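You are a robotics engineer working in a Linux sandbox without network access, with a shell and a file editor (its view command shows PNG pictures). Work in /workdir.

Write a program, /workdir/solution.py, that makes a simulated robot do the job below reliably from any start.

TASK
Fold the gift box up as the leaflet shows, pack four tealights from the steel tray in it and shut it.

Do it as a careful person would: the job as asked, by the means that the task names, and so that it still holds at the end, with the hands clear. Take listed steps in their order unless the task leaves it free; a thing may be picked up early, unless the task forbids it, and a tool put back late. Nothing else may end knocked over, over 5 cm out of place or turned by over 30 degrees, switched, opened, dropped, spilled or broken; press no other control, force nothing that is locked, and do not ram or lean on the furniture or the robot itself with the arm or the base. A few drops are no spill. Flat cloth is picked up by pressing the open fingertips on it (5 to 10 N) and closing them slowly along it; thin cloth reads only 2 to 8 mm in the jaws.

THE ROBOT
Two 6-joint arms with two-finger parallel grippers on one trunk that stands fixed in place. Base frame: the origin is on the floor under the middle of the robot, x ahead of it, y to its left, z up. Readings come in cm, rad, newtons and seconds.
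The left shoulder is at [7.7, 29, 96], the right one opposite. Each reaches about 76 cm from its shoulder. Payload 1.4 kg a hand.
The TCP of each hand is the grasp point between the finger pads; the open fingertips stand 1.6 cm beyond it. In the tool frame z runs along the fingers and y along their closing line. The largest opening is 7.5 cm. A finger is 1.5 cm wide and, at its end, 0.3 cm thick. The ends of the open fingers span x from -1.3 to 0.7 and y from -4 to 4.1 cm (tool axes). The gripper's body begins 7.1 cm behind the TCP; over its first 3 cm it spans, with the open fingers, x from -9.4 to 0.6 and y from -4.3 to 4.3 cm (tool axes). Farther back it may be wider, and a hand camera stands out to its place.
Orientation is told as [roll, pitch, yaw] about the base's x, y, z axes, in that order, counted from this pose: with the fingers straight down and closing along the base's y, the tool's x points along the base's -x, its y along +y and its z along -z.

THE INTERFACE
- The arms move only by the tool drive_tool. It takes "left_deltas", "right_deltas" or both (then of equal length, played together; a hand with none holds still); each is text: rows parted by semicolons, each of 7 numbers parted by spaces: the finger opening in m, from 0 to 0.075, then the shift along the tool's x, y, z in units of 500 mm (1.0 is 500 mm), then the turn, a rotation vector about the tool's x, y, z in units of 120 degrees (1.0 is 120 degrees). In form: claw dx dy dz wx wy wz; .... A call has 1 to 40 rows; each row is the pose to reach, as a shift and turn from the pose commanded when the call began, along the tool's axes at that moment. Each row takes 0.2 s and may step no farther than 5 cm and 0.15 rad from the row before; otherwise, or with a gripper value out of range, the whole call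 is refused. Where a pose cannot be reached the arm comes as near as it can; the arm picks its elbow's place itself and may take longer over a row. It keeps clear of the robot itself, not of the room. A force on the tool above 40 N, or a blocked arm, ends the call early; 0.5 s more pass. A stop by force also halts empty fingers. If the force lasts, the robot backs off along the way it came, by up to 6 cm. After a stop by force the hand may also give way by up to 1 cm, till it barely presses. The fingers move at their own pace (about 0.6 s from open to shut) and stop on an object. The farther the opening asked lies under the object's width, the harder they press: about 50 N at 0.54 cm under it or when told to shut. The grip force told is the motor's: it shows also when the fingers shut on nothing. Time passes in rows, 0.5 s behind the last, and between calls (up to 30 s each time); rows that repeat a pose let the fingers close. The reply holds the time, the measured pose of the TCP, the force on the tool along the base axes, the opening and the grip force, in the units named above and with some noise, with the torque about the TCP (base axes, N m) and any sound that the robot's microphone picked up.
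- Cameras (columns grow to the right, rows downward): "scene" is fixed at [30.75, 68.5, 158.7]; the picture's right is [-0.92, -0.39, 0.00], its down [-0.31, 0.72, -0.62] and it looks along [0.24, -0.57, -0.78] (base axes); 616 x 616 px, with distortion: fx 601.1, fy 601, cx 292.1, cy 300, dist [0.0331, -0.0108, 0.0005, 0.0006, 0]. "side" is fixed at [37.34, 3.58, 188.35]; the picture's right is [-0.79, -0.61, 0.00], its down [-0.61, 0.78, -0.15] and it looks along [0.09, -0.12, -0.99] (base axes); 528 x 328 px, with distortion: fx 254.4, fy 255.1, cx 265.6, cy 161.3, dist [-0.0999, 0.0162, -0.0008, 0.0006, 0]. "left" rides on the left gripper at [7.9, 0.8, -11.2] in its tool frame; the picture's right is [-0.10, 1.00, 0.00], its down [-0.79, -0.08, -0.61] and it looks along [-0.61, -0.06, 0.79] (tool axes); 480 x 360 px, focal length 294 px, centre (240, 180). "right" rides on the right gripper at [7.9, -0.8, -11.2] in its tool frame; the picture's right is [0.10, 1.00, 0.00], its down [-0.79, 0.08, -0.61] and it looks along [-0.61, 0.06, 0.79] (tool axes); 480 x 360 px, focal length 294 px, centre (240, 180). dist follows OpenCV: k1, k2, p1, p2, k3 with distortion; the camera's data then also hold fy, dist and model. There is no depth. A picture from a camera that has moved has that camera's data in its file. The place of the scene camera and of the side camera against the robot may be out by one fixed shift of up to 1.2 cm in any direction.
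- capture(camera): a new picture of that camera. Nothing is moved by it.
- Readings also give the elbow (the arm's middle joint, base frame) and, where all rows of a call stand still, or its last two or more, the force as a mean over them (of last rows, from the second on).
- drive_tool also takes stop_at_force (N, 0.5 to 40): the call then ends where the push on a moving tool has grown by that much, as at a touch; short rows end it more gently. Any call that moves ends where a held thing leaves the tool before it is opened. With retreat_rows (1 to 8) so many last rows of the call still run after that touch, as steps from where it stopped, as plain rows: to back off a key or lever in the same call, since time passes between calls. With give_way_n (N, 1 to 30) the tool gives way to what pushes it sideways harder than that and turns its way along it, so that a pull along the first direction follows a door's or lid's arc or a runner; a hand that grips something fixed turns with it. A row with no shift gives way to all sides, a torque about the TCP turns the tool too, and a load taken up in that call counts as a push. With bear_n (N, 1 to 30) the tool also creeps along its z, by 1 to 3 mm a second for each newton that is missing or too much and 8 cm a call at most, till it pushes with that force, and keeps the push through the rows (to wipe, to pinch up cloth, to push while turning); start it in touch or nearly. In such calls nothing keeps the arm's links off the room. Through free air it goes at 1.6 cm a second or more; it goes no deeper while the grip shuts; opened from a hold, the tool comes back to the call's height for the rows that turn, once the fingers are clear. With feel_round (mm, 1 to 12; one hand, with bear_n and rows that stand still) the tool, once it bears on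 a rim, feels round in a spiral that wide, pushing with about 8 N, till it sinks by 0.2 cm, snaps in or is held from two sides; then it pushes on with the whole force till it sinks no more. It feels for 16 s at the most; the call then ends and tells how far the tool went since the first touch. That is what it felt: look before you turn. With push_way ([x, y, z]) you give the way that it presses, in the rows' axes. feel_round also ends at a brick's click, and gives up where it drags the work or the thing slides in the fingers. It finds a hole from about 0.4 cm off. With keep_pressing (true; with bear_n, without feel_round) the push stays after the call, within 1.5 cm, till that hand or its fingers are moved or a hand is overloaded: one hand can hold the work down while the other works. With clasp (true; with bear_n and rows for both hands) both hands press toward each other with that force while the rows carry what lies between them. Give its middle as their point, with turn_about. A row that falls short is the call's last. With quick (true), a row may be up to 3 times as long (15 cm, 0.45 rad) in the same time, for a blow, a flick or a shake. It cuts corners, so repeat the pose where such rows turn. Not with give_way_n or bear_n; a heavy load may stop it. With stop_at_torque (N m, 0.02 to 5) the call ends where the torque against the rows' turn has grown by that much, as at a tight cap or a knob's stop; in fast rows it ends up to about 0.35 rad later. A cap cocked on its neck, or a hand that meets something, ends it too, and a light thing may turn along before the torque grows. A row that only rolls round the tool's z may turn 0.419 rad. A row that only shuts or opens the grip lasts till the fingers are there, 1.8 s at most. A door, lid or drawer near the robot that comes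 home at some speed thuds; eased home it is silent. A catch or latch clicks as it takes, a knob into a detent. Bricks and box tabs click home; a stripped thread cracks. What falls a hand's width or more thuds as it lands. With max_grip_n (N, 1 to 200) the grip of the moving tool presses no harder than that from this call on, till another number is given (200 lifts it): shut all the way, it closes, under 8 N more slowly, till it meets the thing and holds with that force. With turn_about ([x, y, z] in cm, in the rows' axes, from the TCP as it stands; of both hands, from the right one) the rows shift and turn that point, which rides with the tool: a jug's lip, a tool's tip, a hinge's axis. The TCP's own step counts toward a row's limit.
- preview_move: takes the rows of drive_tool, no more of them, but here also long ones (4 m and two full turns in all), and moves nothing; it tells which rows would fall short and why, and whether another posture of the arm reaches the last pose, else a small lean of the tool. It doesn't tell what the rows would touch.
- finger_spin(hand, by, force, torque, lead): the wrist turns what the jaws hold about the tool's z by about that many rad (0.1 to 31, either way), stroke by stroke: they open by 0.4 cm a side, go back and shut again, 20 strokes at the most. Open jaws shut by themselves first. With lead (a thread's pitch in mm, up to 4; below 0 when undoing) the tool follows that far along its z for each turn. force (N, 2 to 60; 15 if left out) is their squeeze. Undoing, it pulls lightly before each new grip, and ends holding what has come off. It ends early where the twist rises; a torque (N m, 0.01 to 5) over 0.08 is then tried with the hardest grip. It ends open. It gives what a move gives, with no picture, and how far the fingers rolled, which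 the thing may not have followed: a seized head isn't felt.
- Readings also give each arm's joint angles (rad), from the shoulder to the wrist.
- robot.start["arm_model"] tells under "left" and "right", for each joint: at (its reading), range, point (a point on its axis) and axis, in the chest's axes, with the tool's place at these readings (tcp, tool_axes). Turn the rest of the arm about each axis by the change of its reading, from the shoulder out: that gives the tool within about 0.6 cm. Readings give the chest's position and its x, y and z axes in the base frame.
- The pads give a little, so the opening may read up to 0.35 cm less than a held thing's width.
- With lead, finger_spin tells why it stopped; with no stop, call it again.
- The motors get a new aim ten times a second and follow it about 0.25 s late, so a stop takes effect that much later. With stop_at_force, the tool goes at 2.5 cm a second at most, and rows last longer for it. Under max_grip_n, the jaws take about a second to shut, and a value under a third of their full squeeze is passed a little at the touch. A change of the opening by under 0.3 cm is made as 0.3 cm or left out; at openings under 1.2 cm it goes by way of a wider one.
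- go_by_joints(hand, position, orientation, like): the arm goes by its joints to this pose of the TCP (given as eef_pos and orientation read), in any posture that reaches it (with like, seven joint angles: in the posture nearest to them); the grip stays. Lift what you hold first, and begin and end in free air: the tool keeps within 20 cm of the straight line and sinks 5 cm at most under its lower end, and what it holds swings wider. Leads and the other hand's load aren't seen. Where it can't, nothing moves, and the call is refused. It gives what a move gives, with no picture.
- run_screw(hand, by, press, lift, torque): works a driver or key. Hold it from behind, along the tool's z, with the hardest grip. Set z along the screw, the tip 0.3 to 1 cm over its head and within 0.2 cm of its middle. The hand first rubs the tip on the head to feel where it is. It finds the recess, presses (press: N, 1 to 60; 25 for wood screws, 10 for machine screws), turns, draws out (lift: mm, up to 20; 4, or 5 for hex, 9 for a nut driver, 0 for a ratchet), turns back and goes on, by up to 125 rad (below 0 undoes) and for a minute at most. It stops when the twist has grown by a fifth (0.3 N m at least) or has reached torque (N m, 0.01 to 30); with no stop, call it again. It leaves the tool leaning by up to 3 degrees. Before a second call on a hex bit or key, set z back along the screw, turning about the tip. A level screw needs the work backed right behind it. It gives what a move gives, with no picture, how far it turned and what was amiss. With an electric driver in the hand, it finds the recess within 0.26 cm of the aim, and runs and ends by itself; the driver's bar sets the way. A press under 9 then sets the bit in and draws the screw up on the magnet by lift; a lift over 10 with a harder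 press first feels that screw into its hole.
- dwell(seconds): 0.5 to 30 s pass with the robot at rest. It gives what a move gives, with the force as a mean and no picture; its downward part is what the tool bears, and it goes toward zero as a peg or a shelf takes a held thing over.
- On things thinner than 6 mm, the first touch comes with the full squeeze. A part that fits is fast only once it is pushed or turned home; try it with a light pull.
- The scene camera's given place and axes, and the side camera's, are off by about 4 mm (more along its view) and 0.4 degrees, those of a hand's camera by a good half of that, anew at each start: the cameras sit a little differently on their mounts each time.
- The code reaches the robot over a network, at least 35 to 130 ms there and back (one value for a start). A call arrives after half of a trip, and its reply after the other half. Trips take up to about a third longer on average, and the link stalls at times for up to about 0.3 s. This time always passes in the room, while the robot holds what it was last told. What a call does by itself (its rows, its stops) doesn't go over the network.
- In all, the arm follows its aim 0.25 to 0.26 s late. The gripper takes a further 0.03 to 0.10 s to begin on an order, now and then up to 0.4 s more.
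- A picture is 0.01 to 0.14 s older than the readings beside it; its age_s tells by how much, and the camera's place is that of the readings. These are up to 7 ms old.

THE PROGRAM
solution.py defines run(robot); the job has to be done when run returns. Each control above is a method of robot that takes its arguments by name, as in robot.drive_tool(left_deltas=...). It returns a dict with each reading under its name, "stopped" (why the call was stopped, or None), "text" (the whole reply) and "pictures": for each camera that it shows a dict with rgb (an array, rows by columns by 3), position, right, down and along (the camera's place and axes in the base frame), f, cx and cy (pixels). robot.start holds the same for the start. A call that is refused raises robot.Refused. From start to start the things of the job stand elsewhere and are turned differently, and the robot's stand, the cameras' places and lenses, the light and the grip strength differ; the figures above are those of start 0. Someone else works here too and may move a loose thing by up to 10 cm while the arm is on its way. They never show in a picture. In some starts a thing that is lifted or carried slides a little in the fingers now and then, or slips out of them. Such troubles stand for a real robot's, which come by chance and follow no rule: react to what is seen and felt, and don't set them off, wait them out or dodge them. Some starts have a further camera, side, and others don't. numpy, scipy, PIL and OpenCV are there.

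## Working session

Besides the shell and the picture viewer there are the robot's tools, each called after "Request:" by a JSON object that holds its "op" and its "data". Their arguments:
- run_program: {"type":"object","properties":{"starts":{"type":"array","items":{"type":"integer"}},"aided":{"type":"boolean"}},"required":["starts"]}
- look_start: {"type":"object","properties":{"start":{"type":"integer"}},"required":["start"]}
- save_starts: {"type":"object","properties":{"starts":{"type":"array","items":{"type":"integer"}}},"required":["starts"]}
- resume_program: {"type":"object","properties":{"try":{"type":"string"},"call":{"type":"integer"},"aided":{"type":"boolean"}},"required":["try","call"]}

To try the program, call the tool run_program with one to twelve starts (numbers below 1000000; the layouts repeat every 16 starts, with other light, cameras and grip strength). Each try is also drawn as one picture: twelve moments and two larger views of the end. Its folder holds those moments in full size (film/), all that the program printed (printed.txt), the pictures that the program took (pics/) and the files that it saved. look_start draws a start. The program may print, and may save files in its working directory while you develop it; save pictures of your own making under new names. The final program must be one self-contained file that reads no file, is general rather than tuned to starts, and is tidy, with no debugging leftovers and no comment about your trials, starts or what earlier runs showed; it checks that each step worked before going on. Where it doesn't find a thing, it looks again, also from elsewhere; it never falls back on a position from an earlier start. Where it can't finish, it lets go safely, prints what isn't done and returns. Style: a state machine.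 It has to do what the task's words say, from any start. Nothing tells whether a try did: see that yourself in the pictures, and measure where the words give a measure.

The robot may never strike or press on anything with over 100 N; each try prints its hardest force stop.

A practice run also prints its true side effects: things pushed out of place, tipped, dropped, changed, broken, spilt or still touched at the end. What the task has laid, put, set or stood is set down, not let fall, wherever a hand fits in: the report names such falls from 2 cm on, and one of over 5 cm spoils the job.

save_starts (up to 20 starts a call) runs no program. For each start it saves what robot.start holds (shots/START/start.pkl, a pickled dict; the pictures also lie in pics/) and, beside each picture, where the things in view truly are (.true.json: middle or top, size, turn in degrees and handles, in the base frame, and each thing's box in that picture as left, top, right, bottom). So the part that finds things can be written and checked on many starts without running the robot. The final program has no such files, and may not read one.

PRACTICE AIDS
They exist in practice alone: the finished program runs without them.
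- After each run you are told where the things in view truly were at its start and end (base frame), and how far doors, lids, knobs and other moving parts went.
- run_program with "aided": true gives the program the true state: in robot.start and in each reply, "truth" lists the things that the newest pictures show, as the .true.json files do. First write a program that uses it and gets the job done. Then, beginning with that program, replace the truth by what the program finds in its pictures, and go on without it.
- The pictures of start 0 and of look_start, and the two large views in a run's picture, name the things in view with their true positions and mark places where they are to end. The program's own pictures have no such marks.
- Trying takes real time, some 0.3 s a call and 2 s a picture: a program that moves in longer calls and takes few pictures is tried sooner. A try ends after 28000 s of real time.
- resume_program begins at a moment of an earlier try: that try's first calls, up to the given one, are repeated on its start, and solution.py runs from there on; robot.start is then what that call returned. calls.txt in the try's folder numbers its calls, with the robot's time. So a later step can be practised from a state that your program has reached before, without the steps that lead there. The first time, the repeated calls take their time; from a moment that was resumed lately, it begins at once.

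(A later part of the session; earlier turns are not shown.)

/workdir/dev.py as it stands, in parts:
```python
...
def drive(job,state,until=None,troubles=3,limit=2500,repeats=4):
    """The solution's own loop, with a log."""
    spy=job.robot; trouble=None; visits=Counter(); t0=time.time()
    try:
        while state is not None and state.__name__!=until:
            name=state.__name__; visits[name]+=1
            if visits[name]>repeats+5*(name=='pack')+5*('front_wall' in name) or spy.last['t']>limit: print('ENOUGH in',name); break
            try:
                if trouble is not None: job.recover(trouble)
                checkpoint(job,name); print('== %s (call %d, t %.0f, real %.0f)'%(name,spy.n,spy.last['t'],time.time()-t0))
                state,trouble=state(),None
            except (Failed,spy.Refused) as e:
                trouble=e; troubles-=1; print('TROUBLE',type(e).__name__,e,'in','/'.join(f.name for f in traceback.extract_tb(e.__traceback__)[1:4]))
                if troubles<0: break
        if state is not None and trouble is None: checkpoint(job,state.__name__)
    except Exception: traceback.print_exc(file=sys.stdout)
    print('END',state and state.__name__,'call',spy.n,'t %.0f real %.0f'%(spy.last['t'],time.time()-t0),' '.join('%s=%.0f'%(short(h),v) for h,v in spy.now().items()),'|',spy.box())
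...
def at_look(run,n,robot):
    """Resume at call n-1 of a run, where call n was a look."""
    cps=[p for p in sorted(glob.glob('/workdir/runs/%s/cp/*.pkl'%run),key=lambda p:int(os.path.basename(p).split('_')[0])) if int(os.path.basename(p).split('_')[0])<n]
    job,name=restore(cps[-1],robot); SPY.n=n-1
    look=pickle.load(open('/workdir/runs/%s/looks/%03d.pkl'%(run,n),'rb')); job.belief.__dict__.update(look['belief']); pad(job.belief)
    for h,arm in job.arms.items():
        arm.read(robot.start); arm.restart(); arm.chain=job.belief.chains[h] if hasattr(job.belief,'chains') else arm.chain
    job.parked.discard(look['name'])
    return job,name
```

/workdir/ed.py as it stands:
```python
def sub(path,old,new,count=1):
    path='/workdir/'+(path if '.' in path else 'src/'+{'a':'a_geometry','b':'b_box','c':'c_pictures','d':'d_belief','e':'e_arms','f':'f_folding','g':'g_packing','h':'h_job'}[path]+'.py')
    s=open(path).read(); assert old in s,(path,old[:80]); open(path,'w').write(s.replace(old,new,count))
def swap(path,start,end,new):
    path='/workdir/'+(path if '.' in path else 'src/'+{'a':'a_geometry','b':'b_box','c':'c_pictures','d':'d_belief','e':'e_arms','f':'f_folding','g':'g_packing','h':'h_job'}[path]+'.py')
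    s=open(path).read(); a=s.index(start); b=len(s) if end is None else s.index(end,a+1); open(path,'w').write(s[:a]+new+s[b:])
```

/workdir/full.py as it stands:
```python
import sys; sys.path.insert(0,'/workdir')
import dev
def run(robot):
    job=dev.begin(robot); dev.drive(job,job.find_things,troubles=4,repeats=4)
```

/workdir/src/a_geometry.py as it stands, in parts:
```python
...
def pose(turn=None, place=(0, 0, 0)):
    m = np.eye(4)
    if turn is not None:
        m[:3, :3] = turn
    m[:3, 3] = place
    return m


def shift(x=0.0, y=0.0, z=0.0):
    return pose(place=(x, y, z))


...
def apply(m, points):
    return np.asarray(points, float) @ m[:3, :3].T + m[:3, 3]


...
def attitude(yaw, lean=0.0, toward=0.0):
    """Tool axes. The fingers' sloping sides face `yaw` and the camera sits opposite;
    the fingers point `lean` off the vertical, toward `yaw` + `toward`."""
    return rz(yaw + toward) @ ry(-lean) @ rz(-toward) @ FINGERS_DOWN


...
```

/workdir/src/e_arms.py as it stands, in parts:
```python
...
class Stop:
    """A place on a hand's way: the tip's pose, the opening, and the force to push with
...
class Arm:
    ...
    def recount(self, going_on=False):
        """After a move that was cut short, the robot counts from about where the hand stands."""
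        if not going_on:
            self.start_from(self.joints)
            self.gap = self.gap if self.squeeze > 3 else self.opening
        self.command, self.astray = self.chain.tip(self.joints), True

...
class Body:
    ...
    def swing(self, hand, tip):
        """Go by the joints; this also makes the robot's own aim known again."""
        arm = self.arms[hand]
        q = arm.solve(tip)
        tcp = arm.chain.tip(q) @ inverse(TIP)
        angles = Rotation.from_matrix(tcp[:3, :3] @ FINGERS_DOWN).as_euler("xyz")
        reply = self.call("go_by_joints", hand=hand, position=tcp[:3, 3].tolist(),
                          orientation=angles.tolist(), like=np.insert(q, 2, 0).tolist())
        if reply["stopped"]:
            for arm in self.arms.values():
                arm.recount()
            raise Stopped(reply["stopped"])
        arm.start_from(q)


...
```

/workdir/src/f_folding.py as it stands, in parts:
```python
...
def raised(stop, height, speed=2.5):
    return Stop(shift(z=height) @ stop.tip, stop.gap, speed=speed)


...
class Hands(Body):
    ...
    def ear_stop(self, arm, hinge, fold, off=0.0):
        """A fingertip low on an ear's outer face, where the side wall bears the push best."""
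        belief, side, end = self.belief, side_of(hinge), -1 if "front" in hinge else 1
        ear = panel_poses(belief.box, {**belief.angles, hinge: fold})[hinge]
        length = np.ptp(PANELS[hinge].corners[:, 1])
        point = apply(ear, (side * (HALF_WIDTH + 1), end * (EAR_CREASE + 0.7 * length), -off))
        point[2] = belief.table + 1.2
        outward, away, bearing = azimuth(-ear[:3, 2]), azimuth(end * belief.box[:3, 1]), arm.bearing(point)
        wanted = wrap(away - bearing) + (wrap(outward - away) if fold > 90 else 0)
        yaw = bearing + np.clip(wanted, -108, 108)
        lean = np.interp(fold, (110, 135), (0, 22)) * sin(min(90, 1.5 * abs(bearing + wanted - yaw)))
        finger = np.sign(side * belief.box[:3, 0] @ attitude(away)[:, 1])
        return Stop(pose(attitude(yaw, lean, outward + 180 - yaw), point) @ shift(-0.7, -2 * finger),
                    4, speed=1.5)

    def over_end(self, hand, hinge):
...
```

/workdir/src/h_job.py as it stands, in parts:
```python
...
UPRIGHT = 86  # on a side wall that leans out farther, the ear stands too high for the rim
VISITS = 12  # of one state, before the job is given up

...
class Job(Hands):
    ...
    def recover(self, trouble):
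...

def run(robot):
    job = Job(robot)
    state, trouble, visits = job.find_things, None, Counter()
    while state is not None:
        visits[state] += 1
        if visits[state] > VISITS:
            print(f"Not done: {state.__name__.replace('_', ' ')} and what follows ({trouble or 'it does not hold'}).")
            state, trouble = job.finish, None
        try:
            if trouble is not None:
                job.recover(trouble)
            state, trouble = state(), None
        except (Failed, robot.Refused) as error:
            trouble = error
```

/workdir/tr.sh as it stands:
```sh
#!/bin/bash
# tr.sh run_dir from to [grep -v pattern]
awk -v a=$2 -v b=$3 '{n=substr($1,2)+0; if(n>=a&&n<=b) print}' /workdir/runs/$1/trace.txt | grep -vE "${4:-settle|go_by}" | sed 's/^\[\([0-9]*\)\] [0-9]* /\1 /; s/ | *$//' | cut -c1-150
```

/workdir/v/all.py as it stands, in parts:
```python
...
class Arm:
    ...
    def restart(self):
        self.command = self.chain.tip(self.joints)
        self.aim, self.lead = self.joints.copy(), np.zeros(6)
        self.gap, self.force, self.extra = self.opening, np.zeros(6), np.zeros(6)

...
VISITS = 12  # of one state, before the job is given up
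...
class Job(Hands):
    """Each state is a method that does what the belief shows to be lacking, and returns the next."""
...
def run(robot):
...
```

```bash
cd /workdir; ./tr.sh 107_start7 213 245 "approach|look" | cut -c1-140;  ./tr.sh 107_start7 298 307 "approach|look" | cut -c1-140; echo; ./tr.sh 107_start13 174 211 "approach|look" | cut -c1-140; for s in 0 13 15 20 21 25 26 28 30; do echo $s $(grep -c "== raise_front_wall" runs/107_start$s/log.txt) $(grep -m1 lift_front runs/107_start$s/log.txt| cut -c1-60); done
```

```text
214 raise_front_wall/lift_front l 0.4,-16.3,3.0 err 0.4,-0.1,0.0 g7.5 N0 F3
215 lift_front/settle l -0.1,-16.2,2.9 err -0.1,0.1,-0.0 g7.5 N0 F5
216 raise_front_wall/lift_front l 0.3,-11.2,8.9 err 0.3,2.2,1.0 g7.5 N0 F3
217 lift_front/wait dwell
218 raise_front_wall/lift_front l -0.3,-15.9,12.1 err -0.3,0.4,0.1 g7.5 N0 F2
226 raise_front_wall/lift_front l 0.2,-16.1,3.0 err 0.2,0.1,0.0 g7.5 N0 F2
227 raise_front_wall/lift_front l 0.1,-11.2,8.9 err 0.1,2.3,1.0 g7.5 N0 F2
228 lift_front/wait dwell
229 raise_front_wall/lift_front l -0.3,-15.9,12.2 err -0.3,0.4,0.2 g7.5 N0 F3
237 raise_front_wall/lift_front l 0.3,-16.3,3.0 err 0.3,-0.0,0.1 g7.5 N0 F2
238 lift_front/settle l -0.3,-16.1,3.0 err -0.3,0.2,0.1 g7.5 N0 F3
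239 lift_front/settle l 0.2,-16.2,2.9 err 0.2,0.0,-0.1 g7.5 N0 F1
240 raise_front_wall/lift_front l 0.0,-11.1,9.0 err 0.0,2.3,1.1 g7.5 N0 F3
241 lift_front/wait dwell
242 raise_front_wall/lift_front l -0.2,-15.9,12.1 err -0.2,0.4,0.1 g7.5 N0 F3
299 raise_front_wall/lift_front l 0.3,-16.2,3.1 err 0.3,-0.0,0.1 g7.5 N0 F3
300 lift_front/settle l -0.3,-16.1,3.0 err -0.3,0.2,0.1 g7.5 N0 F2
301 lift_front/settle l -0.0,-16.1,3.0 err -0.0,0.1,0.0 g7.5 N0 F1
302 raise_front_wall/lift_front l 0.5,-12.2,8.4 err 0.5,1.3,0.4 g7.5 N1 F4 | fr=34 in=10 rim=12 | 40.3 6.4 -176
303 lift_front/wait dwell | fr=36 in=10 rim=11
304 raise_front_wall/lift_front l -0.3,-15.9,12.1 err -0.3,0.4,0.2 g7.5 N0 F2 | fr=15 in=1 rim=1

175 fold_front_ears/fold_ear r 9.7,-11.6,1.3 err -0.1,0.0,0.1 g4.0 N0 F2
176 fold_front_ears/fold_ear r 5.2,-12.9,1.1 err 0.1,0.2,-0.1 g4.0 N0 F7 | fe+=15
177 fold_front_ears/fold_ear r 3.6,-12.6,1.1 err 0.1,-0.3,-0.1 g4.0 N0 F5 | fe+=35
178 fold_front_ears/fold_ear r 2.2,-11.3,1.1 err -0.2,-0.2,-0.1 g4.0 N0 F6 | fe+=61 s+=92
179 fold_front_ears/fold_ear r 2.1,-9.5,1.3 err 0.1,-0.1,0.1 g4.0 N0 F6 | fe+=88 s+=87
180 fold_front_ears/fold_ear r 2.4,-8.0,1.4 err 0.1,-0.2,0.2 g4.0 N0 F5 | fe+=112 s+=86
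181 fold_front_ears/fold_ear r 1.3,-7.5,0.6 err -2.0,-1.0,0.1 g4.0 N1 F9 | fe+=110 s+=81
182 fold_front_ears/fold_ear r 1.4,-7.4,0.5 err -3.2,-1.8,0.1 g4.1 N3 F34 | fe+=111 | 39.2 -4.8 -1
183 fold_front_ears/fold_ear r 1.3,-7.4,0.4 err -3.2,-1.8,0.0 g4.1 N3 F34
184 fold_ear/wait dwell
185 fold_front_ears/fold_ear r 2.2,-8.9,10.3 err 0.1,0.1,0.1 g4.0 N0 F2 | fe+=65
189 fold_front_ears/fold_ear r 3.0,-12.2,1.3 err -0.2,0.0,0.1 g4.0 N0 F2
190 fold_front_ears/fold_ear r 2.2,-9.3,1.3 err -0.1,0.0,0.1 g4.0 N0 F4 | fe+=89
191 fold_front_ears/fold_ear r 2.7,-8.0,1.3 err 0.1,-0.2,0.2 g4.0 N0 F5 | fe+=111 s+=82
192 fold_front_ears/fold_ear r 1.5,-7.6,0.7 err -2.0,-1.2,0.2 g4.0 N1 F9 | fe+=108 s+=81
193 fold_front_ears/fold_ear r 1.6,-7.3,0.5 err -3.6,-2.0,0.1 g4.1 N3 F35 | fe+=112 | 39.3 -4.8 -1
194 fold_front_ears/fold_ear r 1.7,-7.4,0.5 err -3.5,-2.0,0.1 g4.1 N3 F31
195 fold_ear/wait dwell |  | 39.3 -4.7 0
196 fold_front_ears/fold_ear r 2.5,-8.9,10.1 err 0.2,0.1,-0.1 g4.0 N0 F3 | fe+=66
200 fold_front_ears/fold_ear r 2.9,-12.2,1.3 err -0.3,0.0,0.1 g4.0 N0 F2
201 fold_ear/settle r 3.3,-12.1,1.2 err 0.1,0.1,0.0 g4.0 N0 F1
202 fold_front_ears/fold_ear r 2.1,-9.5,1.2 err -0.2,-0.1,0.0 g4.0 N0 F4 | fe+=88
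203 fold_front_ears/fold_ear r 2.5,-8.0,1.4 err -0.1,-0.2,0.2 g4.0 N0 F5 | fe+=110
204 fold_front_ears/fold_ear r 1.8,-7.5,0.7 err -1.7,-1.1,0.2 g4.1 N1 F9
205 fold_front_ears/fold_ear r 1.9,-7.2,0.6 err -3.6,-1.9,0.2 g4.1 N3 F31 | fe+=114
206 fold_front_ears/fold_ear r 1.9,-7.2,0.6 err -3.6,-2.0,0.1 g4.1 N4 F29 |  | 39.4 -4.7 0
207 fold_ear/wait dwell
208 fold_front_ears/fold_ear r 2.7,-8.7,10.3 err 0.5,0.3,0.1 g4.0 N0 F3 | fe+=67
0 3 [299] lift_front le 104/89 x1 box 0.1 -0.1 0 z0.5 |
13 4 [327] lift_front ri 88/90 x1 box -0.4 0.2 1 z0.3 |
15 3 [254] lift_front le 101/90 x1 box 0.3 0.0 -0 z0.3 |
20 5 [231] lift_front le 91/85 x1 box 0.1 -0.1 -0 z0.3 |
21 4 [293] lift_front le 98/81 x1 box 0.6 0.2 0 z0.2 |
25 4 [215] lift_front le 94/87 x1 box 0.2 -0.2 0 z0.2 |
26 4 [206] lift_front le 100/85 x1 box 0.2 -0.2 -0 z0.3 |
28 3 [290] lift_front le 87/86 x1 box 0.2 0.0 -0 z0.3 |
30 5 [292] lift_front le 92/81 x1 box 0.5 -0.3 1 z0.1 | fe-=84~1(
```

```bash
cd /workdir; cat > e4.py <<'E'
from ed import *
sub('f','''        return Stop(pose(attitude(yaw, lean, outward + 180 - yaw), point) @ shift(-0.7, -2 * finger),
                    4, speed=1.5)
''','''        tip = pose(attitude(yaw, lean, outward + 180 - yaw), point) @ shift(-0.7, -2 * finger)
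        lowest = apply(tip, list(product((-1.3, 0.7), (-2.3, 2.3), (0,))))[:, 2].min()
        return raised(Stop(tip, 4), max(0, belief.table + 0.7 - lowest), 1.5)  # clear of the floor's slots
''')
sub('dev.py','arm.restart()','arm.recount()')
sub('h','VISITS = 12  # of one state, before the job is given up','VISITS, TROUBLES = 24, 8  # in one state, before the job is given up')
swap('h','def run(robot)',None,'''def run(robot):
    job = Job(robot)
    state, trouble, visits, troubles = job.find_things, None, Counter(), Counter()
    while state is not None:
        visits[state] += 1
        if visits[state] > VISITS or troubles[state] > TROUBLES:
            name = state.__name__.replace("_", " ")
            print(f"Not done: {name} and what follows ({trouble or 'it does not hold'}).")
            state, trouble = job.finish, None
        try:
            if trouble is not None:
                job.recover(trouble)
            state, trouble = state(), None
        except (Failed, robot.Refused) as error:
            trouble = error
            troubles[state] += 1
''')
sub('dev.py',"5*('front_wall' in name)","9*('raise_front_wall' in name)")
E
python e4.py; grep -n "def attitude" -A8 src/a_geometry.py; sed -n 60,200p mock.py | grep -n "tealight" ; (timeout 280 python mock.py 13 > v/m13.txt 2>&1 &) ; timeout 280 python mock.py 5 2>&1 | tail -22 | cut -c1-200; sleep 3; tail -22 v/m13.txt | cut -c1-200
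```

```text
108:def attitude(yaw, lean=0.0, toward=0.0):
109-    """Tool axes. The fingers' sloping sides face `yaw` and the camera sits opposite;
110-    the fingers point `lean` off the vertical, toward `yaw` + `toward`."""
111-    return rz(yaw + toward) @ ry(-lean) @ rz(-toward) @ FINGERS_DOWN
112-
113-
114-# ---------------------------------------------------------------- arm kinematics
115-
116-JOINTS = [0, 1, 3, 4, 5, 6]
18:    def find_tealights(s,cam,h):
28:_set=Hands.set_tealight
31:Hands.set_tealight=sett
== layout 5 calls 606 pics 131 robot s 961 cpu 9 goal [37.7  6. ]
{'find_things': 5, 'move_tray_aside': 21, 'raise_first_side': 54, 'raise_far_side': 50, 'raise_near_side': 95, 'fold_front_ears': 105, 'raise_front_wall': 46, 'roll_front_wall': 116, 'fold_back_ears':
== layout 13 calls 621 pics 132 robot s 1001 cpu 10 goal [37.7 -4.5]
     raise_front_wall/sweep_front {'wrist_y': -38.8}
{'find_things': 4, 'move_tray_aside': 25, 'raise_first_side': 52, 'raise_far_side': 94, 'raise_near_side': 53, 'fold_front_ears': 107, 'raise_front_wall': 45, 'roll_front_wall': 115, 'fold_back_ears':
```

```bash
cd /workdir; cp full.py solution.py; rm -rf old/src_109; cp -r src old/src_109; du -sh runs; df -h /workdir | tail -1
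```

```text
6.8G	runs
/dev/vda        252G  8.5G   73G  11% /
```

Request:
{"op": "run_program", "data": {"starts": [33,34,36,37,39,40,41,42,44,45,46,47], "aided": true}}

```text
start 33: the program ran to its end; ended at 919 s after 614 calls; force stops 0; side effects: gift tray was pushed out of place; picture: runs/109_start33/film.png
truly, at the start (base frame, cm): gift box middle [45.3, 37.7, 74.1], turned 176.0 degrees; tealight middle [41.4, -8.0, 75.4], turned -127.0 degrees; gift box inside top [45.3, 37.5, 74.3], turned 176.0 degrees; tealight middle [48.6, -13.4, 75.4], turned -87.0 degrees; tealight middle [36.5, -14.6, 75.4], turned -107.0 degrees; tealight middle [43.7, -20.0, 75.4], turned -67.0 degrees; steel tray middle [42.6, -14.0, 74.6], turned 53.0 degrees; gift box right lid wing middle [34.3, 16.4, 74.1], turned to 0.0 degrees (shut 90.0, open 0.0); gift box right back ear middle [34.1, 27.4, 74.1], turned to 0.0 degrees (shut 90.0, open 0.0); gift box lid flap middle [43.2, 6.0, 74.1], turned to 0.0 degrees (shut 90.0, open 0.0); gift box lid middle [43.9, 16.1, 74.1], turned to 0.0 degrees (shut 90.0, open 0.0); gift box back wall middle [44.6, 26.6, 74.1], turned to -0.0 degrees (shut 90.0, open 0.0); gift box right side middle [34.8, 38.4, 74.1], turned to 0.0 degrees (shut 90.0, open 0.0); gift box left lid wing middle [53.4, 15.1, 74.1], turned to 0.0 degrees (shut 90.0, open 0.0); gift box left back ear middle [55.1, 26.0, 74.1], turned to 0.0 degrees (shut 90.0, open 0.0); gift box right front ear middle [35.5, 49.6, 74.1], turned to -0.0 degrees (shut 90.0, open 0.0)
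truly, at the end (base frame, cm): gift box middle [40.6, 8.4, 74.1], turned -180.0 degrees; tealight middle [44.0, 11.8, 75.3], turned -26.0 degrees; gift box inside top [40.6, 8.3, 74.3], turned -180.0 degrees; tealight middle [38.6, 12.6, 75.3], turned 54.0 degrees; tealight middle [44.1, 5.5, 75.3], turned -1.0 degrees; tealight middle [37.8, 5.3, 75.3], turned 95.0 degrees; gift box wall top middle [40.5, 16.8, 79.0], turned to 80.2 degrees (shut 90.0, open 0.0); gift box inner wall middle [40.5, 16.4, 76.7], turned to 98.8 degrees (shut 90.0, open 0.0); gift box front wall middle [40.5, 17.1, 76.6], turned to 89.5 degrees (shut 90.0, open 0.0); gift box lid flap middle [40.7, -21.5, 81.1], turned to 53.1 degrees (shut 90.0, open 0.0); gift box left side middle [48.7, 8.5, 76.6], turned to 91.5 degrees (shut 90.0, open 0.0); gift box right lid wing middle [33.2, -12.7, 79.2], turned to 96.5 degrees (shut 90.0, open 0.0); gift box right side middle [32.4, 8.4, 76.6], turned to 88.9 degrees (shut 90.0, open 0.0); gift box lid middle [40.7, -12.8, 77.3], turned to -1.5 degrees (shut 90.0, open 0.0); gift box left lid wing middle [48.2, -12.6, 79.2], turned to 96.4 degrees (shut 90.0, open 0.0); gift box left back ear middle [46.0, 0.1, 76.5], turned to 89.0 degrees (shut 90.0, open 0.0)
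truly, parts that move: gift box right lid wing turns from 90 (shut) to 0 (open) degrees: 0 at the start, 0 to 166.9 on the way, 96.5 at the end; gift box right back ear turns from 90 (shut) to 0 (open) degrees: 0 at the start, -31.1 to 150.6 on the way, 89.4 at the end; gift box lid flap turns from 90 (shut) to 0 (open) degrees: 0 at the start, 0 to 98.7 on the way, 53.1 at the end; gift box lid turns from 90 (shut) to 0 (open) degrees: 0 at the start, -4.7 to 7.6 on the way, -1.5 at the end; gift box back wall turns from 90 (shut) to 0 (open) degrees: -0 at the start, -1 to 49.5 on the way, 15.3 at the end; gift box right side turns from 90 (shut) to 0 (open) degrees: 0 at the start, 0 to 149 on the way, 88.9 at the end; gift box left lid wing turns from 90 (shut) to 0 (open) degrees: 0 at the start, 0 to 164.8 on the way, 96.4 at the end; gift box left back ear turns from 90 (shut) to 0 (open) degrees: 0 at the start, -71.7 to 171 on the way, 89 at the end

start 34: the program ran to its end; ended at 1033 s after 661 calls; force stops 0; side effects: gift tray was pushed out of place; picture: runs/109_start34/film.png
truly, at the start (base frame, cm): gift box middle [32.5, 18.7, 74.1], turned 6.0 degrees; tealight middle [30.2, -35.4, 75.4], turned 116.0 degrees; gift box inside top [32.5, 18.9, 74.3], turned 6.0 degrees; tealight middle [38.9, -37.6, 75.4], turned 76.0 degrees; tealight middle [40.9, -29.6, 75.4], turned 96.0 degrees; tealight middle [32.2, -27.4, 75.4], turned 136.0 degrees; gift box left front ear middle [23.3, 6.4, 74.1], turned to -0.0 degrees (shut 90.0, open 0.0); gift box inner wall middle [34.3, 2.3, 74.1], turned to 0.0 degrees (shut 90.0, open 0.0); steel tray middle [35.5, -32.5, 74.6], turned -104.0 degrees; gift box wall top middle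 [34.0, 5.0, 74.1], turned to -0.0 degrees (shut 90.0, open 0.0); gift box front wall middle [33.7, 7.7, 74.1], turned to -0.0 degrees (shut 90.0, open 0.0); gift box left side middle [22.0, 17.6, 74.1], turned to -0.0 degrees (shut 90.0, open 0.0); gift box right front ear middle [44.3, 8.7, 74.1], turned to -0.0 degrees (shut 90.0, open 0.0); gift box right side middle [43.0, 19.9, 74.1], turned to 0.0 degrees (shut 90.0, open 0.0); gift box left back ear middle [20.8, 28.5, 74.1], turned to 0.0 degrees (shut 90.0, open 0.0); gift box back wall middle [31.3, 29.7, 74.1], turned to -0.0 degrees (shut 90.0, open 0.0)
truly, at the end (base frame, cm): gift box middle [37.6, -4.2, 74.1], turned -2.0 degrees; tealight middle [34.6, -6.6, 75.3], turned -130.0 degrees; gift box inside top [37.6, -4.0, 74.3], turned -2.0 degrees; tealight middle [40.9, -6.8, 75.3], turned -121.0 degrees; tealight middle [34.8, 0.0, 75.3], turned 165.0 degrees; tealight middle [41.5, -0.3, 75.3], turned -162.0 degrees; gift box wall top middle [37.3, -12.6, 79.0], turned to 80.5 degrees (shut 90.0, open 0.0); gift box inner wall middle [37.4, -12.2, 76.7], turned to 98.5 degrees (shut 90.0, open 0.0); gift box front wall middle [37.3, -12.9, 76.6], turned to 89.5 degrees (shut 90.0, open 0.0); gift box right side middle [45.7, -4.5, 76.6], turned to 91.5 degrees (shut 90.0, open 0.0); gift box left front ear middle [32.1, -12.4, 76.6], turned to 89.6 degrees (shut 90.0, open 0.0); gift box left side middle [29.5, -3.9, 76.6], turned to 89.1 degrees (shut 90.0, open 0.0); gift box right back ear middle [43.3, 3.6, 76.5], turned to 96.0 degrees (shut 90.0, open 0.0); gift box left back ear middle [32.4, 4.5, 76.6], turned to 85.6 degrees (shut 90.0, open 0.0); gift box back wall middle [38.0, 6.9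, 74.2], turned to 0.0 degrees (shut 90.0, open 0.0); leaflet middle [61.9, 8.7, 87.3], turned -104.0 degrees
truly, parts that move: gift box left front ear turns from 90 (shut) to 0 (open) degrees: -0 at the start, -28.9 to 145.5 on the way, 89.6 at the end; gift box inner wall turns from 90 (shut) to 0 (open) degrees: 0 at the start, -1.5 to 111.5 on the way, 98.5 at the end; gift box wall top turns from 90 (shut) to 0 (open) degrees: -0 at the start, -0.4 to 98.5 on the way, 80.5 at the end; gift box front wall turns from 90 (shut) to 0 (open) degrees: -0 at the start, -0 to 90.6 on the way, 89.5 at the end; gift box left side turns from 90 (shut) to 0 (open) degrees: -0 at the start, -0 to 148.6 on the way, 89.1 at the end; gift box right front ear turns from 90 (shut) to 0 (open) degrees: -0 at the start, -69.7 to 156.2 on the way, 89.6 at the end; gift box right side turns from 90 (shut) to 0 (open) degrees: 0 at the start, 0 to 158.1 on the way, 91.5 at the end; gift box left back ear turns from 90 (shut) to 0 (open) degrees: 0 at the start, -29.4 to 148.6 on the way, 85.6 at the end

start 36: the program ran to its end; ended at 873 s after 592 calls; force stops 1, the hardest at 40 N; side effects: gift tray was pushed out of place; picture: runs/109_start36/film.png
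truly, at the start (base frame, cm): gift box middle [36.0, 14.0, 74.1], turned -172.0 degrees; tealight middle [29.7, -34.6, 75.4], turned 81.0 degrees; gift box inside top [36.0, 13.8, 74.3], turned -172.0 degrees; tealight middle [41.8, -36.0, 75.4], turned 61.0 degrees; tealight middle [35.9, -29.2, 75.4], turned 101.0 degrees; tealight middle [35.6, -41.4, 75.4], turned 41.0 degrees; steel tray middle [35.7, -35.3, 74.6], turned -139.0 degrees; gift box right lid wing middle [29.5, -9.1, 74.1], turned to 0.0 degrees (shut 90.0, open 0.0); gift box right back ear middle [27.1, 1.6, 74.1], turned to 0.0 degrees (shut 90.0, open 0.0); gift box lid middle [39.0, -7.5, 74.1], turned to 0.0 degrees (shut 90.0, open 0.0); gift box back wall middle [37.5, 3.0, 74.1], turned to -0.0 degrees (shut 90.0, open 0.0); gift box right side middle [25.5, 12.5, 74.1], turned to 0.0 degrees (shut 90.0, open 0.0); gift box lid flap middle [40.4, -17.5, 74.1], turned to 0.0 degrees (shut 90.0, open 0.0); gift box left lid wing middle [48.5, -6.5, 74.1], turned to 0.0 degrees (shut 90.0, open 0.0); gift box left back ear middle [47.9, 4.5, 74.1], turned to 0.0 degrees (shut 90.0, open 0.0); gift box left side middle [46.4, 15.4, 74.1], turned to 0.0 degrees (shut 90.0, open 0.0)
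truly, at the end (base frame, cm): gift box middle [37.4, 8.0, 74.1], turned 180.0 degrees; tealight middle [41.0, 10.8, 75.3], turned 129.0 degrees; gift box inside top [37.4, 7.8, 74.3], turned 180.0 degrees; tealight middle [34.7, 11.1, 75.3], turned 135.0 degrees; tealight middle [41.4, 5.1, 75.3], turned 115.0 degrees; tealight middle [34.7, 4.6, 75.3], turned 163.0 degrees; gift box wall top middle [37.4, 16.3, 79.0], turned to 80.4 degrees (shut 90.0, open 0.0); gift box inner wall middle [37.4, 16.0, 76.7], turned to 98.6 degrees (shut 90.0, open 0.0); gift box front wall middle [37.4, 16.7, 76.6], turned to 89.5 degrees (shut 90.0, open 0.0); gift box left side middle [45.5, 8.0, 76.6], turned to 90.9 degrees (shut 90.0, open 0.0); gift box right side middle [29.2, 8.0, 76.6], turned to 89.3 degrees (shut 90.0, open 0.0); gift box left back ear middle [42.8, -0.2, 76.5], turned to 92.3 degrees (shut 90.0, open 0.0); gift box right back ear middle [31.9, -0.5, 76.6], turned to 86.7 degrees (shut 90.0, open 0.0); gift box back wall middle [37.4, -3.1, 74.1], turned to 0.0 degrees (shut 90.0, open 0.0); gift box lid flap middle [37.3, -22.8, 75.8], turned to 56.8 degrees (shut 90.0, open 0.0); steel tray middle [40.5, -40.4, 74.6], turned -179.0 degrees
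truly, parts that move: gift box right lid wing turns from 90 (shut) to 0 (open) degrees: 0 at the start, 0 to 164.3 on the way, 95.8 at the end; gift box right back ear turns from 90 (shut) to 0 (open) degrees: 0 at the start, -45.8 to 147 on the way, 86.7 at the end; gift box lid turns from 90 (shut) to 0 (open) degrees: 0 at the start, -0.2 to 1 on the way, -0 at the end; gift box back wall turns from 90 (shut) to 0 (open) degrees: -0 at the start, -0.7 to 2 on the way, 0 at the end; gift box right side turns from 90 (shut) to 0 (open) degrees: 0 at the start, 0 to 153.1 on the way, 89.3 at the end; gift box lid flap turns from 90 (shut) to 0 (open) degrees: 0 at the start, 0 to 108.3 on the way, 56.8 at the end; gift box left lid wing turns from 90 (shut) to 0 (open) degrees: 0 at the start, 0 to 163.1 on the way, 95.5 at the end; gift box left back ear turns from 90 (shut) to 0 (open) degrees: 0 at the start, -70.3 to 163.1 on the way, 92.3 at the end

start 37: the program ran to its end; ended at 851 s after 568 calls; force stops 0; side effects: gift tray was pushed out of place; picture: runs/109_start37/film.png
truly, at the start (base frame, cm): gift box middle [29.9, 38.0, 74.1], turned -162.0 degrees; tealight middle [34.6, -19.3, 75.4], turned 21.0 degrees; gift box inside top [29.9, 37.9, 74.3], turned -162.0 degrees; tealight middle [42.3, -16.4, 75.4], turned 41.0 degrees; tealight middle [39.1, -8.0, 75.4], turned 81.0 degrees; tealight middle [31.4, -10.9, 75.4], turned 61.0 degrees; gift box back wall middle [33.4, 27.5, 74.1], turned to -0.0 degrees (shut 90.0, open 0.0); steel tray middle [36.9, -13.6, 74.6], turned -159.0 degrees; gift box right back ear middle [23.4, 24.2, 74.1], turned to 0.0 degrees (shut 90.0, open 0.0); gift box lid middle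 [36.7, 17.5, 74.1], turned to 0.0 degrees (shut 90.0, open 0.0); gift box right side middle [19.8, 34.7, 74.1], turned to 0.0 degrees (shut 90.0, open 0.0); gift box right lid wing middle [27.8, 14.2, 74.1], turned to 0.0 degrees (shut 90.0, open 0.0); gift box left back ear middle [43.4, 30.9, 74.1], turned to 0.0 degrees (shut 90.0, open 0.0); gift box lid flap middle [39.9, 7.9, 74.1], turned to 0.0 degrees (shut 90.0, open 0.0); gift box left side middle [39.9, 41.4, 74.1], turned to 0.0 degrees (shut 90.0, open 0.0); gift box left lid wing middle [45.9, 20.2, 74.1], turned to 0.0 degrees (shut 90.0, open 0.0)
truly, at the end (base frame, cm): gift box middle [37.1, 7.6, 74.1], turned -179.0 degrees; tealight middle [40.5, 10.8, 75.3], turned 129.0 degrees; gift box inside top [37.1, 7.4, 74.3], turned -179.0 degrees; tealight middle [33.9, 10.4, 75.3], turned 139.0 degrees; tealight middle [40.4, 4.0, 75.3], turned 113.0 degrees; tealight middle [34.3, 4.6, 75.3], turned 159.0 degrees; gift box wall top middle [37.0, 15.9, 79.0], turned to 80.4 degrees (shut 90.0, open 0.0); gift box inner wall middle [37.0, 15.5, 76.7], turned to 98.6 degrees (shut 90.0, open 0.0); gift box front wall middle [37.0, 16.2, 76.6], turned to 89.5 degrees (shut 90.0, open 0.0); gift box left side middle [45.2, 7.6, 76.6], turned to 91.5 degrees (shut 90.0, open 0.0); gift box right side middle [28.9, 7.5, 76.6], turned to 88.6 degrees (shut 90.0, open 0.0); leaflet middle [60.9, 13.4, 87.3], turned -89.0 degrees; gift box left back ear middle [42.6, -0.7, 76.5], turned to 90.1 degrees (shut 90.0, open 0.0); gift box right back ear middle [31.7, -0.9, 76.6], turned to 88.2 degrees (shut 90.0, open 0.0); gift box back wall middle [37.2, -3.5, 74.1], turned to 0.0 degrees (shut 90.0, open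 0.0); leaflet middle [33.0, -54.4, 125.3], turned -180.0 degrees
truly, parts that move: gift box back wall turns from 90 (shut) to 0 (open) degrees: -0 at the start, -0.7 to 1.3 on the way, 0 at the end; gift box right back ear turns from 90 (shut) to 0 (open) degrees: 0 at the start, -31.1 to 149.1 on the way, 88.2 at the end; gift box lid turns from 90 (shut) to 0 (open) degrees: 0 at the start, -0.5 to 0.7 on the way, -0 at the end; gift box right side turns from 90 (shut) to 0 (open) degrees: 0 at the start, 0 to 149 on the way, 88.6 at the end; gift box right lid wing turns from 90 (shut) to 0 (open) degrees: 0 at the start, 0 to 164 on the way, 95.8 at the end; gift box left back ear turns from 90 (shut) to 0 (open) degrees: 0 at the start, -58 to 160.6 on the way, 90.1 at the end; gift box lid flap turns from 90 (shut) to 0 (open) degrees: 0 at the start, 0 to 108.5 on the way, 57 at the end; gift box left side turns from 90 (shut) to 0 (open) degrees: 0 at the start, 0 to 154.7 on the way, 91.5 at the end

start 39: the program ran to its end; ended at 1387 s after 876 calls; force stops 0; side effects: gift tray was pushed out of place; picture: runs/109_start39/film.png
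truly, at the start (base frame, cm): gift box middle [43.5, 22.7, 74.1], turned 177.0 degrees; tealight middle [51.2, -23.4, 75.4], turned 113.0 degrees; gift box inside top [43.5, 22.5, 74.3], turned 177.0 degrees; tealight middle [58.4, -28.9, 75.4], turned 73.0 degrees; tealight middle [53.4, -35.4, 75.4], turned 53.0 degrees; tealight middle [46.2, -29.9, 75.4], turned 93.0 degrees; gift box right lid wing middle [33.0, 1.2, 74.1], turned to 0.0 degrees (shut 90.0, open 0.0); gift box right back ear middle [32.5, 12.1, 74.1], turned to 0.0 degrees (shut 90.0, open 0.0); gift box lid middle [42.6, 1.1, 74.1], turned to 0.0 degrees (shut 90.0, open 0.0); gift box back wall middle [43.0, 11.6, 74.1], turned to -0.0 degrees (shut 90.0, open 0.0); gift box lid flap middle [42.1, -9.0, 74.1], turned to 0.0 degrees (shut 90.0, open 0.0); steel tray middle [52.3, -29.4, 74.6], turned -127.0 degrees; gift box right side middle [33.0, 23.1, 74.1], turned to 0.0 degrees (shut 90.0, open 0.0); gift box left lid wing middle [52.1, 0.3, 74.1], turned to 0.0 degrees (shut 90.0, open 0.0); gift box left back ear middle [53.6, 11.2, 74.1], turned to 0.0 degrees (shut 90.0, open 0.0); gift box right front ear middle [33.5, 34.4, 74.1], turned to -0.0 degrees (shut 90.0, open 0.0)
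truly, at the end (base frame, cm): gift box middle [39.3, 9.6, 74.1], turned -180.0 degrees; tealight middle [41.8, 11.7, 75.3], turned -153.0 degrees; gift box inside top [39.3, 9.4, 74.3], turned -180.0 degrees; tealight middle [36.1, 6.2, 75.3], turned -92.0 degrees; tealight middle [35.9, 12.7, 75.3], turned 177.0 degrees; tealight middle [42.6, 5.5, 75.3], turned -141.0 degrees; gift box wall top middle [39.2, 18.0, 79.0], turned to 80.1 degrees (shut 90.0, open 0.0); gift box inner wall middle [39.2, 17.6, 76.7], turned to 98.9 degrees (shut 90.0, open 0.0); gift box front wall middle [39.2, 18.3, 76.6], turned to 89.5 degrees (shut 90.0, open 0.0); gift box left side middle [47.5, 9.7, 76.6], turned to 88.6 degrees (shut 90.0, open 0.0); gift box right side middle [31.1, 9.5, 76.6], turned to 88.9 degrees (shut 90.0, open 0.0); gift box left back ear middle [44.8, 1.2, 76.6], turned to 87.0 degrees (shut 90.0, open 0.0); gift box right back ear middle [33.8, 1.1, 76.6], turned to 87.4 degrees (shut 90.0, open 0.0); gift box back wall middle [39.4, -1.5, 74.3], turned to 4.2 degrees (shut 90.0, open 0.0); gift box lid flap middle [39.5, -17.4, 85.4], turned to 57.2 degrees (shut 90.0, open 0.0); gift box left lid wing middle [46.9, -9.9, 80.7], turned to 96.7 degrees (shut 90.0, open 0.0)
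truly, parts that move: gift box right lid wing turns from 90 (shut) to 0 (open) degrees: 0 at the start, 0 to 163.2 on the way, 93.9 at the end; gift box right back ear turns from 90 (shut) to 0 (open) degrees: 0 at the start, -28.9 to 147 on the way, 87.4 at the end; gift box lid turns from 90 (shut) to 0 (open) degrees: 0 at the start, -2.1 to 29.2 on the way, 29.2 at the end; gift box back wall turns from 90 (shut) to 0 (open) degrees: -0 at the start, -0.9 to 23.8 on the way, 4.2 at the end; gift box lid flap turns from 90 (shut) to 0 (open) degrees: 0 at the start, 0 to 108 on the way, 57.2 at the end; gift box right side turns from 90 (shut) to 0 (open) degrees: 0 at the start, 0 to 148.4 on the way, 88.9 at the end; gift box left lid wing turns from 90 (shut) to 0 (open) degrees: 0 at the start, 0 to 165.6 on the way, 96.7 at the end; gift box left back ear turns from 90 (shut) to 0 (open) degrees: 0 at the start, -28.5 to 162.1 on the way, 87 at the end

start 40: the program ran to its end; ended at 1097 s after 714 calls; force stops 1, the hardest at 40 N; side effects: gift tray was pushed out of place; picture: runs/109_start40/film.png
truly, at the start (base frame, cm): gift box middle [49.7, 36.2, 74.1], turned -156.0 degrees; tealight middle [48.1, -16.2, 75.4], turned 110.0 degrees; gift box inside top [49.8, 36.0, 74.3], turned -156.0 degrees; tealight middle [42.8, -22.4, 75.4], turned 90.0 degrees; tealight middle [49.7, -28.2, 75.4], turned 50.0 degrees; tealight middle [55.0, -22.0, 75.4], turned 70.0 degrees; steel tray middle [48.9, -22.2, 74.6], turned -130.0 degrees; gift box right back ear middle [44.5, 21.8, 74.1], turned to 0.0 degrees (shut 90.0, open 0.0); gift box right lid wing middle [49.7, 12.2, 74.1], turned to 0.0 degrees (shut 90.0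, open 0.0); gift box right side middle [40.0, 31.9, 74.1], turned to -0.0 degrees (shut 90.0, open 0.0); gift box back wall middle [54.1, 26.0, 74.1], turned to -0.0 degrees (shut 90.0, open 0.0); gift box lid middle [58.4, 16.3, 74.1], turned to 0.0 degrees (shut 90.0, open 0.0); gift box right front ear middle [35.6, 42.2, 74.1], turned to -0.0 degrees (shut 90.0, open 0.0); gift box lid flap middle [62.4, 7.1, 74.1], turned to 0.0 degrees (shut 90.0, open 0.0); gift box front wall middle [45.3, 46.3, 74.1], turned to -0.0 degrees (shut 90.0, open 0.0)
truly, at the end (base frame, cm): gift box middle [41.6, 8.2, 74.1], turned 179.0 degrees; tealight middle [45.0, 11.3, 75.3], turned -156.0 degrees; gift box inside top [41.6, 8.0, 74.3], turned 179.0 degrees; tealight middle [38.9, 11.4, 75.3], turned -96.0 degrees; tealight middle [44.7, 5.0, 75.3], turned 158.0 degrees; tealight middle [38.8, 5.2, 75.3], turned -148.0 degrees; gift box wall top middle [41.6, 16.5, 79.0], turned to 81.4 degrees (shut 90.0, open 0.0); gift box inner wall middle [41.6, 16.1, 76.7], turned to 97.7 degrees (shut 90.0, open 0.0); gift box front wall middle [41.6, 16.8, 76.6], turned to 89.5 degrees (shut 90.0, open 0.0); gift box left side middle [49.6, 8.1, 76.6], turned to 91.4 degrees (shut 90.0, open 0.0); gift box right side middle [33.4, 8.2, 76.6], turned to 88.7 degrees (shut 90.0, open 0.0); gift box left back ear middle [46.9, -0.2, 76.5], turned to 89.9 degrees (shut 90.0, open 0.0); gift box right back ear middle [36.0, -0.4, 76.6], turned to 84.7 degrees (shut 90.0, open 0.0); gift box back wall middle [41.5, -2.9, 74.1], turned to 0.0 degrees (shut 90.0, open 0.0); gift box lid flap middle [41.3, -22.7, 75.8], turned to 55.7 degrees (shut 90.0, open 0.0); steel tray middle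 [45.6, -39.0, 74.6], turned -89.0 degrees
truly, parts that move: gift box right back ear turns from 90 (shut) to 0 (open) degrees: 0 at the start, -25.3 to 144.7 on the way, 84.7 at the end; gift box right lid wing turns from 90 (shut) to 0 (open) degrees: 0 at the start, 0 to 162.1 on the way, 94.2 at the end; gift box right side turns from 90 (shut) to 0 (open) degrees: -0 at the start, -0 to 146.9 on the way, 88.7 at the end; gift box back wall turns from 90 (shut) to 0 (open) degrees: -0 at the start, -0.8 to 2.2 on the way, 0 at the end; gift box lid turns from 90 (shut) to 0 (open) degrees: 0 at the start, -1 to 3.5 on the way, -0 at the end; gift box right front ear turns from 90 (shut) to 0 (open) degrees: -0 at the start, -24.9 to 150.7 on the way, 89.7 at the end; gift box lid flap turns from 90 (shut) to 0 (open) degrees: 0 at the start, 0 to 104.1 on the way, 55.7 at the end; gift box front wall turns from 90 (shut) to 0 (open) degrees: -0 at the start, -0 to 90.6 on the way, 89.5 at the end

start 41: the program ran to its end; ended at 962 s after 577 calls; force stops 0; side effects: gift tray was pushed out of place; picture: runs/109_start41/film.png
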